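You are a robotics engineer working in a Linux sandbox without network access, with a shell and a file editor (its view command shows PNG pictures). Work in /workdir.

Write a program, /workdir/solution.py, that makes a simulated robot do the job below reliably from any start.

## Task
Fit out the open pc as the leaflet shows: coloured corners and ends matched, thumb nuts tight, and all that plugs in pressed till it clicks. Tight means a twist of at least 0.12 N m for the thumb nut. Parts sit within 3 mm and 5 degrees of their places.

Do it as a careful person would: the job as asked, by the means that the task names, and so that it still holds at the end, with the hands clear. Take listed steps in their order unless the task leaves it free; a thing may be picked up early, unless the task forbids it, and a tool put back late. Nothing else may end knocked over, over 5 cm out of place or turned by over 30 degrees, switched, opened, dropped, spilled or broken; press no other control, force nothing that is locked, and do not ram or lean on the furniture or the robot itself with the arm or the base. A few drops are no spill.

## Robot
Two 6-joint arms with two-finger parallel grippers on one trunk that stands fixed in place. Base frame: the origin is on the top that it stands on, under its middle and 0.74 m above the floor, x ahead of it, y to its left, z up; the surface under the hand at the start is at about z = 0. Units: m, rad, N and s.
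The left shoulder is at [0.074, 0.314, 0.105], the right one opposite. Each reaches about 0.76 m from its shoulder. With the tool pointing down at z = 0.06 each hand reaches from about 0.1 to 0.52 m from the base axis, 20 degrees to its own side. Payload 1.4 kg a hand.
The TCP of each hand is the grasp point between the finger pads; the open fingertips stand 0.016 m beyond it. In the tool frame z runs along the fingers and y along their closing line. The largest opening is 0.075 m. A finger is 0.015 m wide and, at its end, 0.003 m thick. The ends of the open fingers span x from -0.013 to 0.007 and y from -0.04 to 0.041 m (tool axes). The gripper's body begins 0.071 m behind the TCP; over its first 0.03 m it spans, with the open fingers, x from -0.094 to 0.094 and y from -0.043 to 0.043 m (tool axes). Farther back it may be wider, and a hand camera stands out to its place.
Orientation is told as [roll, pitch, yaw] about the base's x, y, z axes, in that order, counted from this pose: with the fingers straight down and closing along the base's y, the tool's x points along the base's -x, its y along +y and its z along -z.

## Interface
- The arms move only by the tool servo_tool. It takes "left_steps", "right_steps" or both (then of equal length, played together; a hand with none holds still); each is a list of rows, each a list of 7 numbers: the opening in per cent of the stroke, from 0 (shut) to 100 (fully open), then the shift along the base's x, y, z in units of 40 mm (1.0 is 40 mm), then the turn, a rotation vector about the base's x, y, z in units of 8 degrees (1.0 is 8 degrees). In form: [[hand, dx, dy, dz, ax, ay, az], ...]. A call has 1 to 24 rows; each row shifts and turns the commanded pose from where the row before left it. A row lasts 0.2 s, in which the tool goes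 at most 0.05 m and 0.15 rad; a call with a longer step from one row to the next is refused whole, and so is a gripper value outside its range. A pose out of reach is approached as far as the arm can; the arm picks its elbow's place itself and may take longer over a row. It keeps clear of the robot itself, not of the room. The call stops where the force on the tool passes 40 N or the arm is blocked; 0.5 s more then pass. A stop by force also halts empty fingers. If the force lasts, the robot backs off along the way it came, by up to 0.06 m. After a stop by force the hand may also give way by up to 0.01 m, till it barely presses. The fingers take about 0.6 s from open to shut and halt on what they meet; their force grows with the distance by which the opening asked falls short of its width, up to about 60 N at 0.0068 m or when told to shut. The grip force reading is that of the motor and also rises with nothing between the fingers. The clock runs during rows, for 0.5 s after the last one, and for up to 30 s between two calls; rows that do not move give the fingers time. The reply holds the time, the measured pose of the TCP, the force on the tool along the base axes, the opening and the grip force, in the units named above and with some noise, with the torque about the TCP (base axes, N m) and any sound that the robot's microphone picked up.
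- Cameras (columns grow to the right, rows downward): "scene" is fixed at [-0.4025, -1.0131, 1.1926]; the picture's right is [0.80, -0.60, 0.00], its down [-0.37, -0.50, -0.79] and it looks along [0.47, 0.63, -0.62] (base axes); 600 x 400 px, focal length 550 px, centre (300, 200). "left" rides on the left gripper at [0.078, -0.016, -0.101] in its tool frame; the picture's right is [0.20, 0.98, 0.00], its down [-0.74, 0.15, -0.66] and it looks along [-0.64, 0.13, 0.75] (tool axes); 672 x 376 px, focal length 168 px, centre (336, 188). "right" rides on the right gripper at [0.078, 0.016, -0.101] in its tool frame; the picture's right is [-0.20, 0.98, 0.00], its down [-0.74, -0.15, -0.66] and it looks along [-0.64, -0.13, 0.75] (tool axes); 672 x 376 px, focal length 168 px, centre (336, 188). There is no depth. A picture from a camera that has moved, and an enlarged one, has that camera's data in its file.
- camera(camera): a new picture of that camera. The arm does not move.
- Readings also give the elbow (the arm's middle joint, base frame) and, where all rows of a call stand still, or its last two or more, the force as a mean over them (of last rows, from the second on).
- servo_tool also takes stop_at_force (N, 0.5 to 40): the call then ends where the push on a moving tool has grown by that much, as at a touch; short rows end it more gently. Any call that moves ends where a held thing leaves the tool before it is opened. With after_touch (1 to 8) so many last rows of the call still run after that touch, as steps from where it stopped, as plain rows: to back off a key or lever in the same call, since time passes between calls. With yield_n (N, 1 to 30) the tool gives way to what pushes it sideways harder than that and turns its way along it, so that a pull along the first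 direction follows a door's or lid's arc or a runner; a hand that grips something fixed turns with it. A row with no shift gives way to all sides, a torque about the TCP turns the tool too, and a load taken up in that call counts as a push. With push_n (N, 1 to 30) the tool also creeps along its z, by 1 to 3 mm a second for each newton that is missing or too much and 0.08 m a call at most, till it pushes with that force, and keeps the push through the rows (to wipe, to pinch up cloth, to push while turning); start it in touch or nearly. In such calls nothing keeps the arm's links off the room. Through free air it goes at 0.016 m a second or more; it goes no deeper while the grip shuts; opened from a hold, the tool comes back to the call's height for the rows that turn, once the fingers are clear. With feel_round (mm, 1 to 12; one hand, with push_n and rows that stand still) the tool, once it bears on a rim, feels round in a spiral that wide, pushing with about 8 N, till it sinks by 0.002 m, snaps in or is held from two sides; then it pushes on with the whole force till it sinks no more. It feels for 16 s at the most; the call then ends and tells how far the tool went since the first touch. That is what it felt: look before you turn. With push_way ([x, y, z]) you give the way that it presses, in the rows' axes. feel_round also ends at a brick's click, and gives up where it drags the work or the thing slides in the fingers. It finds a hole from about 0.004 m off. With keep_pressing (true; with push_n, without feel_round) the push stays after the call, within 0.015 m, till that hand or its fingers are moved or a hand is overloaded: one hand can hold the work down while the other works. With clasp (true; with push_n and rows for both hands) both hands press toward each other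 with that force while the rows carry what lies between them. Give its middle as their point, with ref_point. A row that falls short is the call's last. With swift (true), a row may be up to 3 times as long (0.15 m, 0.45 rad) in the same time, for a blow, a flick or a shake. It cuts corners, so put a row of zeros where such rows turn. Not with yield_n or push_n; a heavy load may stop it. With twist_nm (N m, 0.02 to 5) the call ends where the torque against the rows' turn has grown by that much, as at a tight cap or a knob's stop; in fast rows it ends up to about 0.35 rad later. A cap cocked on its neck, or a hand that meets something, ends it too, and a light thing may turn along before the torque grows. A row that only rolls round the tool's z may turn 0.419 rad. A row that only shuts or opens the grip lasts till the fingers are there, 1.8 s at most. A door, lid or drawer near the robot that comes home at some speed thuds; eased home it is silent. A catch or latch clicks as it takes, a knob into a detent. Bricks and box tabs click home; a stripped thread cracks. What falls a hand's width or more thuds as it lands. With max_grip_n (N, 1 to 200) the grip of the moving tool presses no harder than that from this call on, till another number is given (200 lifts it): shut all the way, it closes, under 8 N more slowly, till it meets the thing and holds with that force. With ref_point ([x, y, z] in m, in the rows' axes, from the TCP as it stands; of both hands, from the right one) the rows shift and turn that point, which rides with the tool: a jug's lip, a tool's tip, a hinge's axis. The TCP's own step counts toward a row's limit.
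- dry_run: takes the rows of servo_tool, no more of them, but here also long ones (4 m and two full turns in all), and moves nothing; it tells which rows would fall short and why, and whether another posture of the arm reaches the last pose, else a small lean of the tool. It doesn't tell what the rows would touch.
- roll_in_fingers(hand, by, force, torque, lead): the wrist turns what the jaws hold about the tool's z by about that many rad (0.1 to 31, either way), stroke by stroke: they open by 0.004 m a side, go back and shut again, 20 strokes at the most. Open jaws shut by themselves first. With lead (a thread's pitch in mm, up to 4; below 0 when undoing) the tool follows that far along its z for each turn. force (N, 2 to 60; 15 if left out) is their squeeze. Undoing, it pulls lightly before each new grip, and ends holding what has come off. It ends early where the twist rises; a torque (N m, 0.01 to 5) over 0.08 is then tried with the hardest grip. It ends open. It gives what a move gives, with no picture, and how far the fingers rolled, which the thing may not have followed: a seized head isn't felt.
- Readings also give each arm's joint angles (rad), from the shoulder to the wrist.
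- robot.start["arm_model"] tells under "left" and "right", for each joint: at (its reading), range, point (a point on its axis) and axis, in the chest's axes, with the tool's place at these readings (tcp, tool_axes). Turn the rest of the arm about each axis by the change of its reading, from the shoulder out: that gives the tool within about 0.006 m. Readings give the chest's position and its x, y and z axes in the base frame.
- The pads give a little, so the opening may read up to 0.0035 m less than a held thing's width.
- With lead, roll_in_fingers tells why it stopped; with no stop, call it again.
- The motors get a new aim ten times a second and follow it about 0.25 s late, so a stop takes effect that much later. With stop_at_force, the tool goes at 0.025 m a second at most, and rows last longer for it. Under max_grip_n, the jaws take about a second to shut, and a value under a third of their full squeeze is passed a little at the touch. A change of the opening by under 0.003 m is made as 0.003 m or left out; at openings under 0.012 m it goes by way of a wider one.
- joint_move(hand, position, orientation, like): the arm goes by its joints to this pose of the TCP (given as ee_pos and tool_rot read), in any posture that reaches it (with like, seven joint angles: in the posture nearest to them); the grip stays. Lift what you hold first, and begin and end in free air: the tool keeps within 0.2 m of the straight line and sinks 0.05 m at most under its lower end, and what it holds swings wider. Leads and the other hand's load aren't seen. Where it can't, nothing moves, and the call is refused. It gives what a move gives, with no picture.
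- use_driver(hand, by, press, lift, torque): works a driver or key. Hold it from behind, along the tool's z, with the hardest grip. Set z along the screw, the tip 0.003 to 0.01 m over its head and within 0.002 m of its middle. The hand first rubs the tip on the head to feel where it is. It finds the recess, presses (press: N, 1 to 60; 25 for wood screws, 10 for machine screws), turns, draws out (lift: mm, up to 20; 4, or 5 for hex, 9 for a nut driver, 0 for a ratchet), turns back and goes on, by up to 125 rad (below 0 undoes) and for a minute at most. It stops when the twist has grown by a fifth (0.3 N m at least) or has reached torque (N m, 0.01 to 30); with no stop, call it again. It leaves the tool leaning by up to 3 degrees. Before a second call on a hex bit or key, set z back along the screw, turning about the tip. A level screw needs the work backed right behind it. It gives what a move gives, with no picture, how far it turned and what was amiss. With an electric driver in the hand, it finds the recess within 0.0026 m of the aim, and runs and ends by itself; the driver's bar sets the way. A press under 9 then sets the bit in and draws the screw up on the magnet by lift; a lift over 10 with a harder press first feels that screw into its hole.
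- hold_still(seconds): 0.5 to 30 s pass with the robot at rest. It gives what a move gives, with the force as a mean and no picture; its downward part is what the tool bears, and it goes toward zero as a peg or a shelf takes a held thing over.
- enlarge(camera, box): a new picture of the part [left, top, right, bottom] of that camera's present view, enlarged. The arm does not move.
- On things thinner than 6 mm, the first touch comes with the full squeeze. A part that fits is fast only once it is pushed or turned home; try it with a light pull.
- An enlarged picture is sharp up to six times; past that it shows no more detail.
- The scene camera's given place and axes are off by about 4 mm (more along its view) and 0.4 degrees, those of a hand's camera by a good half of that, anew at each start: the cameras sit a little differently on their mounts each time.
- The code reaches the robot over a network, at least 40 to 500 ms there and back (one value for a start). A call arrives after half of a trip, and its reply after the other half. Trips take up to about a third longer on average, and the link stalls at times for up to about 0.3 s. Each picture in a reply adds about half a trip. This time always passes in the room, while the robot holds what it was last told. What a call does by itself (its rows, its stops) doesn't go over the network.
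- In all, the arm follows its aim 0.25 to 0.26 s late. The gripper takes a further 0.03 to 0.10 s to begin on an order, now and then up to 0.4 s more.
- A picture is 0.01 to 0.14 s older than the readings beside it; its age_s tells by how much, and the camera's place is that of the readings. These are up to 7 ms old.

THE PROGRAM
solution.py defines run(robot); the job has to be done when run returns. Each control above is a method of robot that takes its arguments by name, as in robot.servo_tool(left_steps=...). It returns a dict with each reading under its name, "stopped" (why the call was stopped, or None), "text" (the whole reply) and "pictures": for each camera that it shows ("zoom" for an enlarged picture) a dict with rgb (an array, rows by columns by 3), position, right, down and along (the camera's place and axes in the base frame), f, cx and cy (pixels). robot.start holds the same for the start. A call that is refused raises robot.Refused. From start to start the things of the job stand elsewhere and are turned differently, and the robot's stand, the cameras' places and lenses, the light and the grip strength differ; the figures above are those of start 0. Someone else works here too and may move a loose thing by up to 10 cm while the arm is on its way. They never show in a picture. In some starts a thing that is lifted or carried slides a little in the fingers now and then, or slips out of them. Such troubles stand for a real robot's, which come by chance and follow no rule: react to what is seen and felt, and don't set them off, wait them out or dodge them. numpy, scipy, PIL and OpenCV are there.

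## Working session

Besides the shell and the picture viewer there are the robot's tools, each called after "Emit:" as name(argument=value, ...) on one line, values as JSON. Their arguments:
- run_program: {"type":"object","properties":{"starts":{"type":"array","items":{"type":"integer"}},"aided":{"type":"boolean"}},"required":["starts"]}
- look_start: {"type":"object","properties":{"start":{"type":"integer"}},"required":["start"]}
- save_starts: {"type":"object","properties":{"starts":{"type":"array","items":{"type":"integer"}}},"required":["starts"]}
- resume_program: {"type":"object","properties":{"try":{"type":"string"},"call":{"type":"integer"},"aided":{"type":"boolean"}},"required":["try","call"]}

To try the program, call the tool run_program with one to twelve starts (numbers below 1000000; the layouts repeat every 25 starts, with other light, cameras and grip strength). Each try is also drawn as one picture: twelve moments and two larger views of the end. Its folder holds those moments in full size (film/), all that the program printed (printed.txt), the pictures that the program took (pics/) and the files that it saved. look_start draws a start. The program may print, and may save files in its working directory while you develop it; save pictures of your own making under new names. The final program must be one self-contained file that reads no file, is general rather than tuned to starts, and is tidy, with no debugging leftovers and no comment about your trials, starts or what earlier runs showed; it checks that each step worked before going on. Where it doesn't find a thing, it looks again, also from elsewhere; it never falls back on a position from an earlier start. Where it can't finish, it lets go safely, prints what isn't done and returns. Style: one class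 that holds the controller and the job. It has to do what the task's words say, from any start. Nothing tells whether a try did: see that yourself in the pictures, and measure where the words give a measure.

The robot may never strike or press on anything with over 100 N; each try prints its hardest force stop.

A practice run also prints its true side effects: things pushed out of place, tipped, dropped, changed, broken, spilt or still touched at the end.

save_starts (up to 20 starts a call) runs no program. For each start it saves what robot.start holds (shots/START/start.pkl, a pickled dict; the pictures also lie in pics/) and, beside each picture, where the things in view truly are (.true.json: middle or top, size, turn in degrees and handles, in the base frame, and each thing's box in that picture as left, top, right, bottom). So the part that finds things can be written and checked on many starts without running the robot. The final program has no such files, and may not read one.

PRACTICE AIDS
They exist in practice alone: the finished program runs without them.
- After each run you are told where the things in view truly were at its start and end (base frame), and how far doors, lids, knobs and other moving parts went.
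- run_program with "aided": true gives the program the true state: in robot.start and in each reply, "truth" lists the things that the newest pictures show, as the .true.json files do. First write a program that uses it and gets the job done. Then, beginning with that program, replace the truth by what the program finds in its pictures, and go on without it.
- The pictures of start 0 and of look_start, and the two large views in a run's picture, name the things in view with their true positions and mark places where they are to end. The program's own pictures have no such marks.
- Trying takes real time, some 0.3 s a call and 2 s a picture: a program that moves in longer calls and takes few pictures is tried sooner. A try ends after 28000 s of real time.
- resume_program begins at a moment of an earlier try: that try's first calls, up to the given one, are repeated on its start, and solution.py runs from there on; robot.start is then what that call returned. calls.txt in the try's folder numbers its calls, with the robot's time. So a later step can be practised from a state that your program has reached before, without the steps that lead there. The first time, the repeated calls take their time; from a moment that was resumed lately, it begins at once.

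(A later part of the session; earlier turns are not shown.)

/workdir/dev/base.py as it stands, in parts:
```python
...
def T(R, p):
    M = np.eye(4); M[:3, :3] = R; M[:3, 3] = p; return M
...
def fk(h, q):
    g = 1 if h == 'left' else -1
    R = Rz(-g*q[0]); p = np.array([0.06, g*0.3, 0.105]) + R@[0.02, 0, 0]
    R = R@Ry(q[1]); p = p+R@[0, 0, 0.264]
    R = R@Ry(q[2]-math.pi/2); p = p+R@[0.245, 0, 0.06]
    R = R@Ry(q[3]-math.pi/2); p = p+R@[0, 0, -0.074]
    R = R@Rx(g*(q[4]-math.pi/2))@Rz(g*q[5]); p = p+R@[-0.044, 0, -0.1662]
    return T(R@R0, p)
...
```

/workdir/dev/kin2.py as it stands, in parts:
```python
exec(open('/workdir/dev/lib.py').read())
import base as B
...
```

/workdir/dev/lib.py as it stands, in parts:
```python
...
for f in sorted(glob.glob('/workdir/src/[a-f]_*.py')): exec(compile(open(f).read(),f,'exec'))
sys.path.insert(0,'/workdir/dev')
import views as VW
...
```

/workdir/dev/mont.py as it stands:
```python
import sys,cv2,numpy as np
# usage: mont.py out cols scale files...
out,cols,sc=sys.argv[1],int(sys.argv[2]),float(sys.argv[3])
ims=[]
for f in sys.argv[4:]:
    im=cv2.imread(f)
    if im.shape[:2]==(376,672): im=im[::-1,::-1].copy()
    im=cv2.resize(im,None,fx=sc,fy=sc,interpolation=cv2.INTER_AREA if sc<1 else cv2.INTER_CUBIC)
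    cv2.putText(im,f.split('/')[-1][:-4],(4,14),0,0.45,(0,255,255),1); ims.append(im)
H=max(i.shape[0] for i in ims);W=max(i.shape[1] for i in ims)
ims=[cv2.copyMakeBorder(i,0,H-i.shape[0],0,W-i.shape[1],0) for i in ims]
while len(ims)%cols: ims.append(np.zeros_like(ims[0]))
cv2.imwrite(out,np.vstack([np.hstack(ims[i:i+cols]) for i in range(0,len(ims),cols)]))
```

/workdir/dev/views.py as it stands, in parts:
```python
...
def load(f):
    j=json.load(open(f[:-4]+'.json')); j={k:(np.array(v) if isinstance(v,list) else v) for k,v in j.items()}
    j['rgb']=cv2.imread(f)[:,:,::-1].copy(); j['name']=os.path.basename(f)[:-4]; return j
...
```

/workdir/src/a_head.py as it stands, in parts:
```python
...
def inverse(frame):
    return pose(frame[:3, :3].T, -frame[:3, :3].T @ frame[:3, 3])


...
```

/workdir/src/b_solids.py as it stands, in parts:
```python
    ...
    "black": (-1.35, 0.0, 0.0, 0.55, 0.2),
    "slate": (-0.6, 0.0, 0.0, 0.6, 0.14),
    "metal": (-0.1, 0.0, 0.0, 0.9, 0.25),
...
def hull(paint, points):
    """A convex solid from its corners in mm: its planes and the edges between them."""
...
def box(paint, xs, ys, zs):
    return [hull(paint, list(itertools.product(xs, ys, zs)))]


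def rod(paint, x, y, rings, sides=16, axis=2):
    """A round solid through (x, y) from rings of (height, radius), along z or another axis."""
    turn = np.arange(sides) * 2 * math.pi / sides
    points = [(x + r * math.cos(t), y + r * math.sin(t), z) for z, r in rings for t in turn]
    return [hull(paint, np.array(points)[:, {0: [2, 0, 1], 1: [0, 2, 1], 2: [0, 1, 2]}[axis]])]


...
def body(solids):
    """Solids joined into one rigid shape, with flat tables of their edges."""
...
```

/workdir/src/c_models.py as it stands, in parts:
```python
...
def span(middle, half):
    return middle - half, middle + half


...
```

View /tmp/a.png

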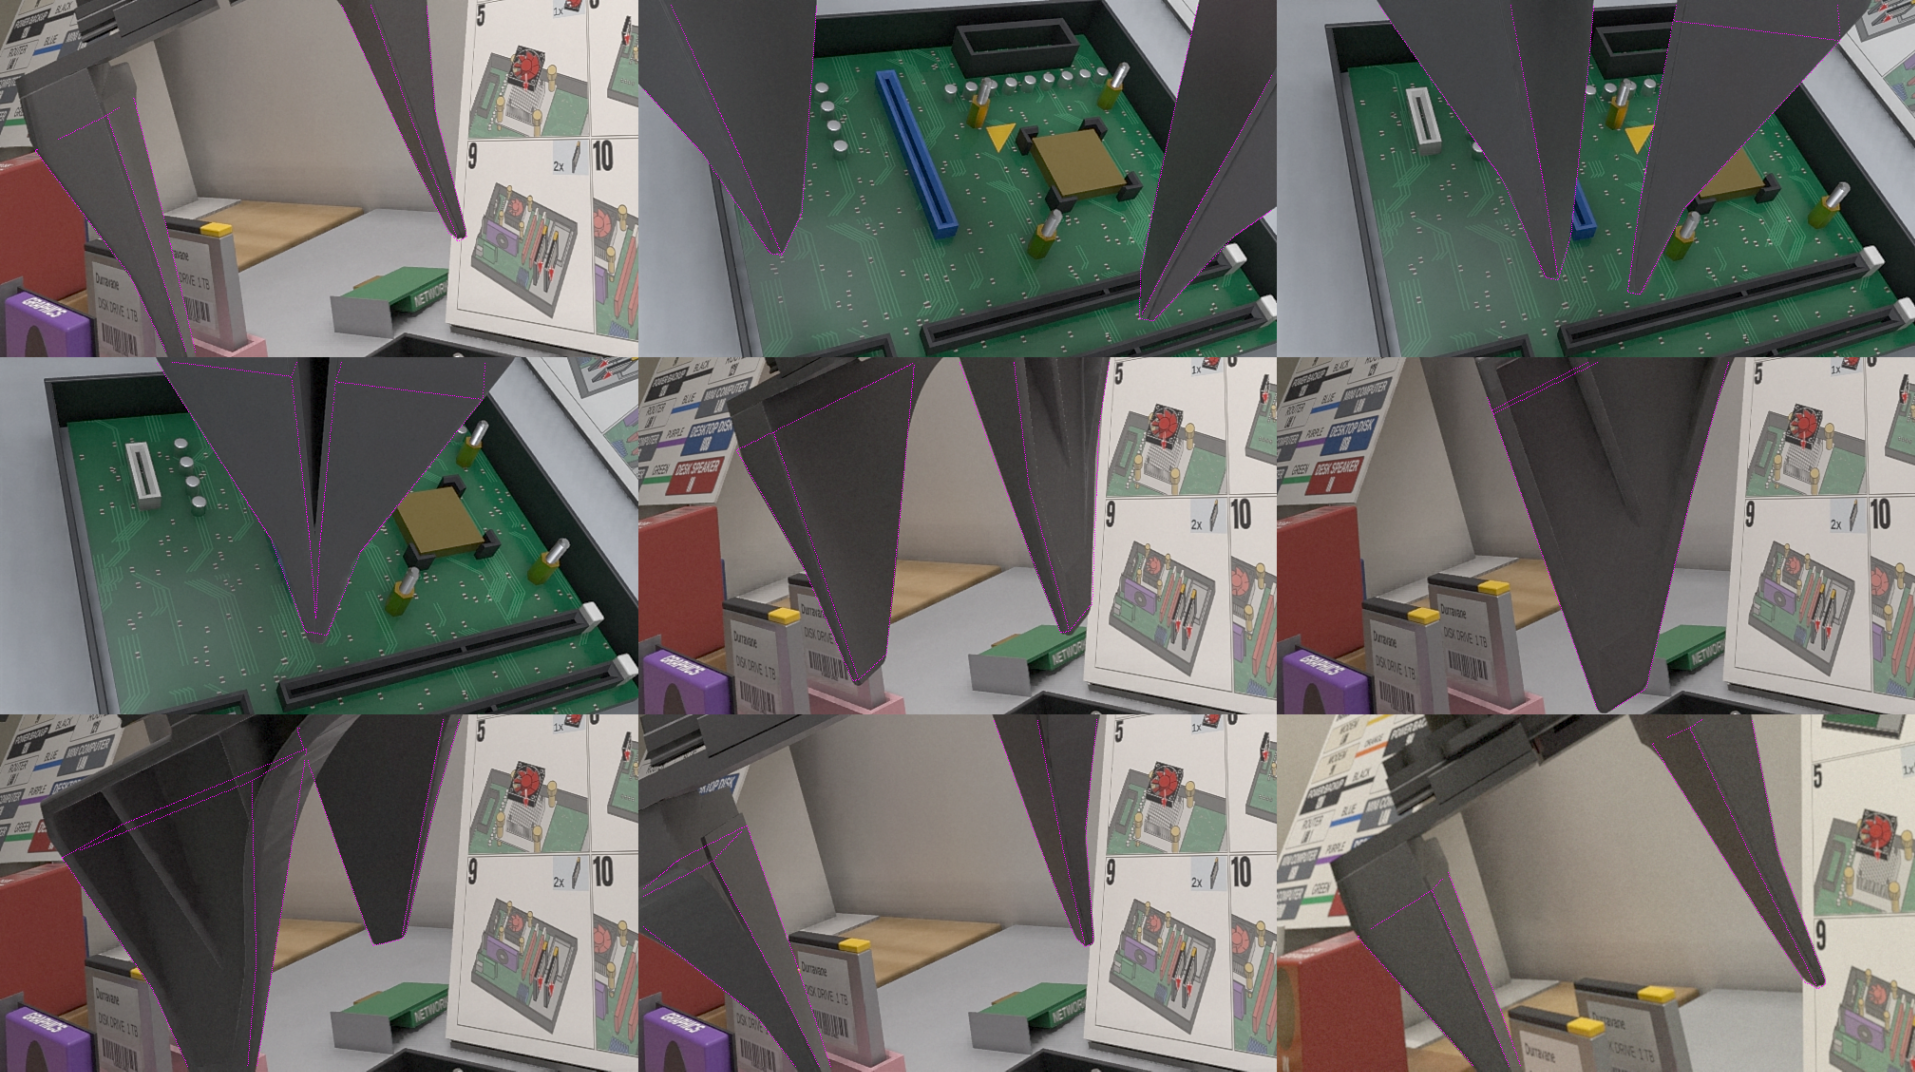

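```bash
cd /workdir/dev; cat > t.py <<'E'
exec(open('/workdir/dev/kin1.py').read().split("if __name__")[0])
np.set_printoptions(precision=4)
for s in (8,6,13):
    obs=pickle.load(open(f'/tmp/kin{s}.pkl','rb'))
    for h in HANDS:
        m=np.array([(inverse(o.read)@o.C)[:3] for o in obs if o.h==h]); print(s,h,np.median(m,0)[:,[0,2,3]].T.ravel(),m.std(0)[:,3])
st=pickle.load(open(f'/workdir/shots/3/start.pkl','rb')); print({k:(v.tolist() if hasattr(v,'tolist') else v) for k,v in st['pictures']['left'].items() if k!='rgb'})
print([ (st['pictures']['left']['f'],st['pictures']['right']['f']) for s in range(20) for st in [pickle.load(open(f'/workdir/shots/{s}/start.pkl','rb'))]][:8])
E
python3 t.py; cd ..; python3 dev/mont.py /tmp/a.png 3 1.05 shots/{2,14,17,18,6,1}/pics/000_scene.png
```

```text
8 left [ 0.2021  0.9794 -0.     -0.6427  0.1326  0.7546  0.078  -0.0165 -0.1006] [0.0003 0.0003 0.0002]
8 right [-0.2039  0.979   0.0001 -0.6425 -0.1338  0.7545  0.0778  0.0157 -0.1011] [0.0006 0.0004 0.0003]
6 left [ 0.203   0.9792 -0.     -0.6428  0.1333  0.7543  0.0783 -0.0164 -0.1006] [0.0003 0.0002 0.0002]
6 right [-0.2029  0.9792 -0.0003 -0.6429 -0.1331  0.7543  0.0783  0.0161 -0.1012] [0.0002 0.0004 0.0003]
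13 left [ 0.2037  0.979  -0.0006 -0.643   0.1339  0.7541  0.0781 -0.0161 -0.1007] [0.0004 0.0003 0.0003]
13 right [-0.2022  0.9793 -0.0006 -0.6432 -0.1323  0.7542  0.0777  0.0165 -0.1008] [0.0002 0.0003 0.0004]
{'position': [0.148, 0.4894, 0.2097], 'right': [-0.2047, 0.9788, 0.01], 'down': [0.7401, 0.1481, 0.6559], 'along': [0.6406, 0.1417, -0.7547], 'f': 168.4, 'cx': 336.0, 'cy': 188.0, 'age_s': 0.101}
[(168.4, 168.4), (168.4, 168.4), (168.4, 168.4), (168.4, 168.4), (168.4, 168.4), (168.4, 168.4), (168.4, 168.4), (168.4, 168.4)]
```

View /tmp/a.png

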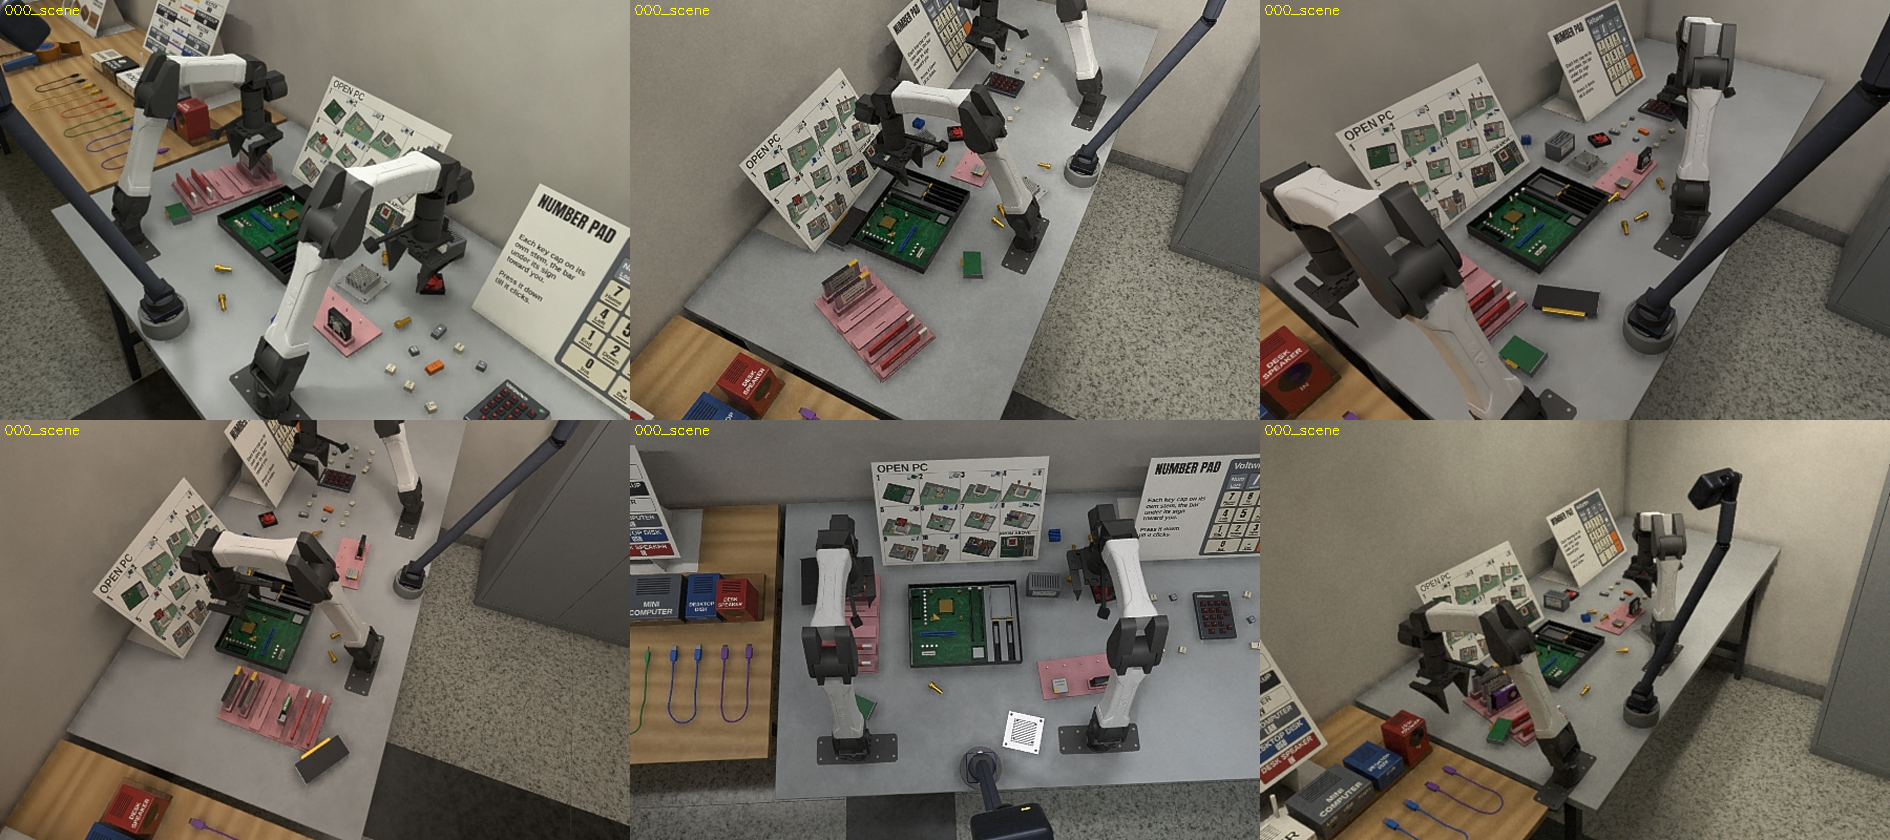

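```bash
cd /workdir; cat > src/a_head.py <<'E'
"""Fits out the open PC as its leaflet shows, with two arms and their hand cameras.

Every thing is a small model of convex solids. The cameras lay these models on their pictures to
tell where things are, and the same models keep the hands clear of what stands around. Lengths are
in m, except in the models, which are in mm.
"""
import functools
import heapq
import itertools
import math
from types import SimpleNamespace as Record

import cv2
import numpy as np
from scipy.spatial import ConvexHull
from scipy.spatial.transform import Rotation

cv2.setNumThreads(1)
MM = 0.001
DEG = math.pi / 180
UP = np.array([0.0, 0.0, 1.0])
DOWNWARD = np.diag([-1.0, 1.0, -1.0])
X, Y, Z = range(3)


# ---------------------------------------------------------------- poses (singly or in stacks)

def spin(axis, angle):
    angle = np.asarray(angle, float)
    i, j = (axis + 1) % 3, (axis + 2) % 3
    out = np.zeros(angle.shape + (3, 3))
    out[..., axis, axis] = 1
    out[..., i, i] = out[..., j, j] = np.cos(angle)
    out[..., j, i] = np.sin(angle)
    out[..., i, j] = -out[..., j, i]
    return out


def exp_rot(vector):
    return Rotation.from_rotvec(vector).as_matrix()


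def log_rot(matrix):
    return Rotation.from_matrix(matrix).as_rotvec()


def pose(rotation=np.eye(3), position=(0, 0, 0)):
    out = np.zeros(np.broadcast_shapes(np.shape(rotation)[:-2], np.shape(position)[:-1]) + (4, 4))
    out[..., :3, :3], out[..., :3, 3], out[..., 3, 3] = rotation, position, 1
    return out


def inverse(frame):
    back = np.swapaxes(frame[..., :3, :3], -1, -2)
    return pose(back, -(back @ frame[..., :3, 3:])[..., 0])


def apply(frame, points):
    """Points in a frame's axes, told in its parent's."""
    turned = np.asarray(points, float) @ np.swapaxes(frame[..., :3, :3], -1, -2)
    stacked = frame.ndim > 2 and np.ndim(points) > 1
    return turned + (frame[..., None, :3, 3] if stacked else frame[..., :3, 3])


def shifted(frame, shift):
    return pose(frame[..., :3, :3], frame[..., :3, 3] + shift)


def nudged(frame, step):
    """The frame after a small step (turn, shift) in its own axes."""
    return frame @ pose(exp_rot(step[..., :3]), step[..., 3:])


def gap(start, end):
    """The step (turn, shift) in start's axes that leads to end."""
    between = inverse(start) @ end
    return np.concatenate([log_rot(between[..., :3, :3]), between[..., :3, 3]], -1)


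def length(vector):
    return np.linalg.norm(vector, axis=-1)


def unit(vector):
    return np.asarray(vector, float) / np.maximum(length(vector), 1e-12)[..., None]


def axes_from(along, across):
    """The rotation whose z is along and whose y is as near to across as may be."""
    along = unit(along)
    first = unit(np.cross(across, along))
    return np.stack(np.broadcast_arrays(first, np.cross(along, first), along), -1)


def doubt(degrees, millimetres):
    """The covariance of a step, from its spreads about and along the axes."""
    return np.diag(np.r_[np.ones(3) * degrees * DEG, np.ones(3) * millimetres * MM] ** 2)
E
cat > src/e_arm.py <<'E'

# ---------------------------------------------------------------- the arms

JOINT_LOW = np.array([-2.583, -1.536, 0.035, -1.536, 0.3, -2.059])
JOINT_HIGH = np.array([3.019, 2.059, 3.054, 1.536, 2.84, 2.059])
FRICTION = np.array([4, 9, 9, 6, 5, 7]) * 1e-3    # how far each joint trails its command
PLAY = np.array([2, 0.4, 0.2, 0.2, 0.4, 0.3]) * 1e-3    # how far each link trails its motor
SAG = np.array([0, 0, 0, 0.054, 0.054, 0.054])    # rad for each m of lever of the gripper's weight
UPPER_ARM, FOREARM, WRIST = 0.264, (0.245, 0.0, 0.06), 0.074
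TCP_FROM_WRIST = np.array([0.044, 0.0, 0.1662])
STROKE = 0.075


def shoulder(side):
    return np.array([0.06, 0.3 * side, 0.105])


def chain(side, joints):
    """The tool's pose at these joint angles, with a point on each joint's axis and that axis."""
    q = np.moveaxis(joints, -1, 0)
    turn = spin(Z, -side * q[0])
    points = [shoulder(side) + 0 * turn[..., X], shoulder(side) + 0.02 * turn[..., X]]
    axes = [-side * turn[..., Z]] + [turn[..., Y]] * 3
    for angle, link in ((q[1], (0, 0, UPPER_ARM)), (q[2] - math.pi / 2, FOREARM),
                        (q[3] - math.pi / 2, (0, 0, -WRIST))):
        turn = turn @ spin(Y, angle)
        points.append(points[-1] + turn @ link)
    axes.append(side * turn[..., X])
    turn = turn @ spin(X, side * (q[4] - math.pi / 2)) @ spin(Z, side * q[5])
    axes.append(side * turn[..., Z])
    turn = turn @ DOWNWARD
    return Record(tool=pose(turn, points[-1] + turn @ TCP_FROM_WRIST),
                  points=np.stack(points + points[-1:], -2), axes=np.stack(axes, -2))


def unchain(side, tool):
    """The joint angles that give the tool this pose; not numbers where it is too far."""
    wrist = tool[..., :3, 3] - tool[..., :3, :3] @ TCP_FROM_WRIST - shoulder(side)
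    heading = np.arctan2(wrist[..., Y], wrist[..., X])
    turn = spin(Z, -heading) @ tool[..., :3, :3] @ DOWNWARD
    pitch = np.arctan2(turn[..., 0, 2], turn[..., 2, 2])
    lean = -np.arcsin(np.clip(turn[..., 1, 2], -1, 1))
    roll = np.arctan2(turn[..., 1, 0], turn[..., 1, 1])
    out = length(wrist[..., :2]) - 0.02 + WRIST * np.sin(pitch)
    up = wrist[..., Z] + WRIST * np.cos(pitch)
    lower = length(FOREARM)
    cosine = (out ** 2 + up ** 2 - UPPER_ARM ** 2 - lower ** 2) / (2 * UPPER_ARM * lower)
    bend = np.arccos(np.where(np.abs(cosine) < 0.97, cosine, np.nan))
    second = np.arctan2(out, up) - np.arctan2(lower * np.sin(bend), UPPER_ARM + lower * cosine)
    third = bend + math.atan2(FOREARM[Z], FOREARM[X])
    return np.stack([-side * heading, second, third, pitch + math.pi - second - third,
                     math.pi / 2 + side * lean, side * roll], -1)


def sag(side, joints):
    links = chain(side, joints)
    lever = apply(links.tool, [-0.035, 0, -0.11])[..., None, :] - links.points
    return SAG * (links.axes * np.cross(lever, -UP)).sum(-1)


def leeway(joints):
    """How far the joints are from their nearest limit."""
    return np.nan_to_num(np.minimum(joints - JOINT_LOW, JOINT_HIGH - joints).min(-1), nan=-1.0)


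def read_pose(reply, hand):
    rotation = Rotation.from_euler("xyz", reply[hand + "_tool_rot"]).as_matrix() @ DOWNWARD
    return pose(rotation, reply[hand + "_ee_pos"])


def camera_pose(picture):
    return pose(axes_from(picture["along"], picture["down"]), picture["position"])


def finger_solids(side, opening):
    """A finger in the tool's axes, from sections of z, far edge, inner face and outer face."""
    sections = [(16, -5.7, 0, 2.4), (-14, -31.8, 0.9, 8.5), (-50, -63.7, 3.2, 23.7), (-62, -94, 3.5, 27),
                (-71, -94, 3.5, 27)]
    rings = [[(x, side * (opening / MM / 2 + y), z) for x in (6.3, far) for y in faces]
             for z, far, *faces in sections]
    return [hull("finger", a + b) for a, b in zip(rings, rings[1:])]


@functools.lru_cache(64)
def fingers_shape(opening):
    return body(finger_solids(1, opening)[:2] + finger_solids(-1, opening)[:2])


def palm_solids(side):
    """The gripper's body, its motor, and the camera on its stalk."""
    y = -18 * side
    stalk = [(x, v + dv, z + dz) for x, v, z in ((-20, 0, -130), (80, y, -116)) for dv, dz in 7 * np.array(SIGNS)]
    return (box("finger", (-94, 7), (-43, 43), (-101, -71)) + rod("finger", -44, 0, [(-200, 32), (-101, 32)], 8)
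            + box("finger", (-92, -60), (-20, 20), (-125, -101)) + [hull("finger", stalk)]
            + box("finger", (72, 110), span(y, 17), (-132, -94)))


def skin(solids, spacing):
    """Points spread over the solids' faces, about this far apart."""
    points = []
    for solid in solids:
        for corners in solid.points[ConvexHull(solid.points).simplices]:
            count = int(length(corners - np.roll(corners, 1, 0)).max() / spacing * 1.5) + 1
            shares = np.array([(i, j, count - i - j) for i in range(count + 1) for j in range(count + 1 - i)])
            points.append(shares / count @ corners)
    points = np.concatenate([s.points for s in solids] + points)
    return points[np.sort(np.unique(np.round(points / spacing), axis=0, return_index=True)[1])]


@functools.lru_cache(2)
def hand_skin(side):
    """Points on the shut hand, how they move as it opens, and how much room each needs around it."""
    groups = [(skin(finger_solids(way, 0)[part], spacing), way, room) for way in (1, -1)
              for part, spacing, room in ((slice(0, 1), 4 * MM, 0), (slice(1, 2), 9 * MM, 2 * MM),
                                          (slice(2, 4), 16 * MM, 5 * MM))]
    groups.append((skin(palm_solids(side), 20 * MM), 0, 8 * MM))
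    return Record(points=np.concatenate([g[0] for g in groups]),
                  opens=np.concatenate([np.tile([0, g[1] / 2, 0], (len(g[0]), 1)) for g in groups]),
                  room=np.concatenate([np.full(len(g[0]), g[2]) for g in groups]))
E
sed -i 's/    "slate": (-0.6, 0.0, 0.0, 0.6, 0.14),/&\n    "finger": (-0.85, 0.0, 0.0, 0.6, 0.15),/' src/b_solids.py
python3 - <<'E'
import re
s=open('/workdir/src/d_vision.py').read()
s=s.replace('doubt','unsure')
open('/workdir/src/d_vision.py','w').write(s)
s=open('/workdir/dev/lib.py').read()
s=s.replace("sys.path.insert","rot_x,rot_y,rot_z=[functools.partial(spin,k) for k in range(3)]; HANDS=('left','right')\nsys.path.insert")
open('/workdir/dev/lib.py','w').write(s)
E
cd dev; cat > t.py <<'E'
exec(open('/workdir/dev/lib.py').read())
import base as B,time
q=np.array([[.3,.2,1.5,1.0,1.3,.5],[-.3,.4,1.2,.7,1.9,-1.5]])
for h,s in (('left',1),('right',-1)):
    M=chain(s,q).tool; print(np.abs(M[1]-B.fk(h,q[1])).max(),np.abs(unchain(s,M)-q).max(),np.abs(unchain(s,M[0])-q[0]).max(),sag(s,q)*1e3)
t=time.time(); print(len(hand_skin(1).points),np.unique(hand_skin(1).room,return_counts=True),time.time()-t)
for r,z,t in ((.17,.2,.15),(.17,.2,.25),(.2,.2,.2),(.3,.24,.5),(.42,.22,.6)): print(unchain(1,pose(spin(Y,-t)@DOWNWARD,[.06+r,.3,z])))
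E
python3 t.py
```

```text
0.0 2.220446049250313e-16 2.220446049250313e-16 [[ 0.    0.    0.    2.55  0.94 -0.2 ]
 [ 0.    0.    0.    4.98 -0.96  0.37]]
0.0 2.220446049250313e-16 2.220446049250313e-16 [[ 0.    0.    0.    2.55  0.94 -0.2 ]
 [ 0.    0.    0.    4.98 -0.96  0.37]]
798 (array([0.  , 0.  , 0.01, 0.01]), array([340, 216,  78, 164])) 0.025429725646972656
[-0.   -0.3   1.76  1.53  1.57  0.  ]
[-0.   -0.39  1.82  1.46  1.57  0.  ]
[-0.   -0.24  1.72  1.46  1.57  0.  ]
[-0.   -0.1   1.48  1.26  1.57  0.  ]
[-0.    0.24  1.25  1.06  1.57  0.  ]
```

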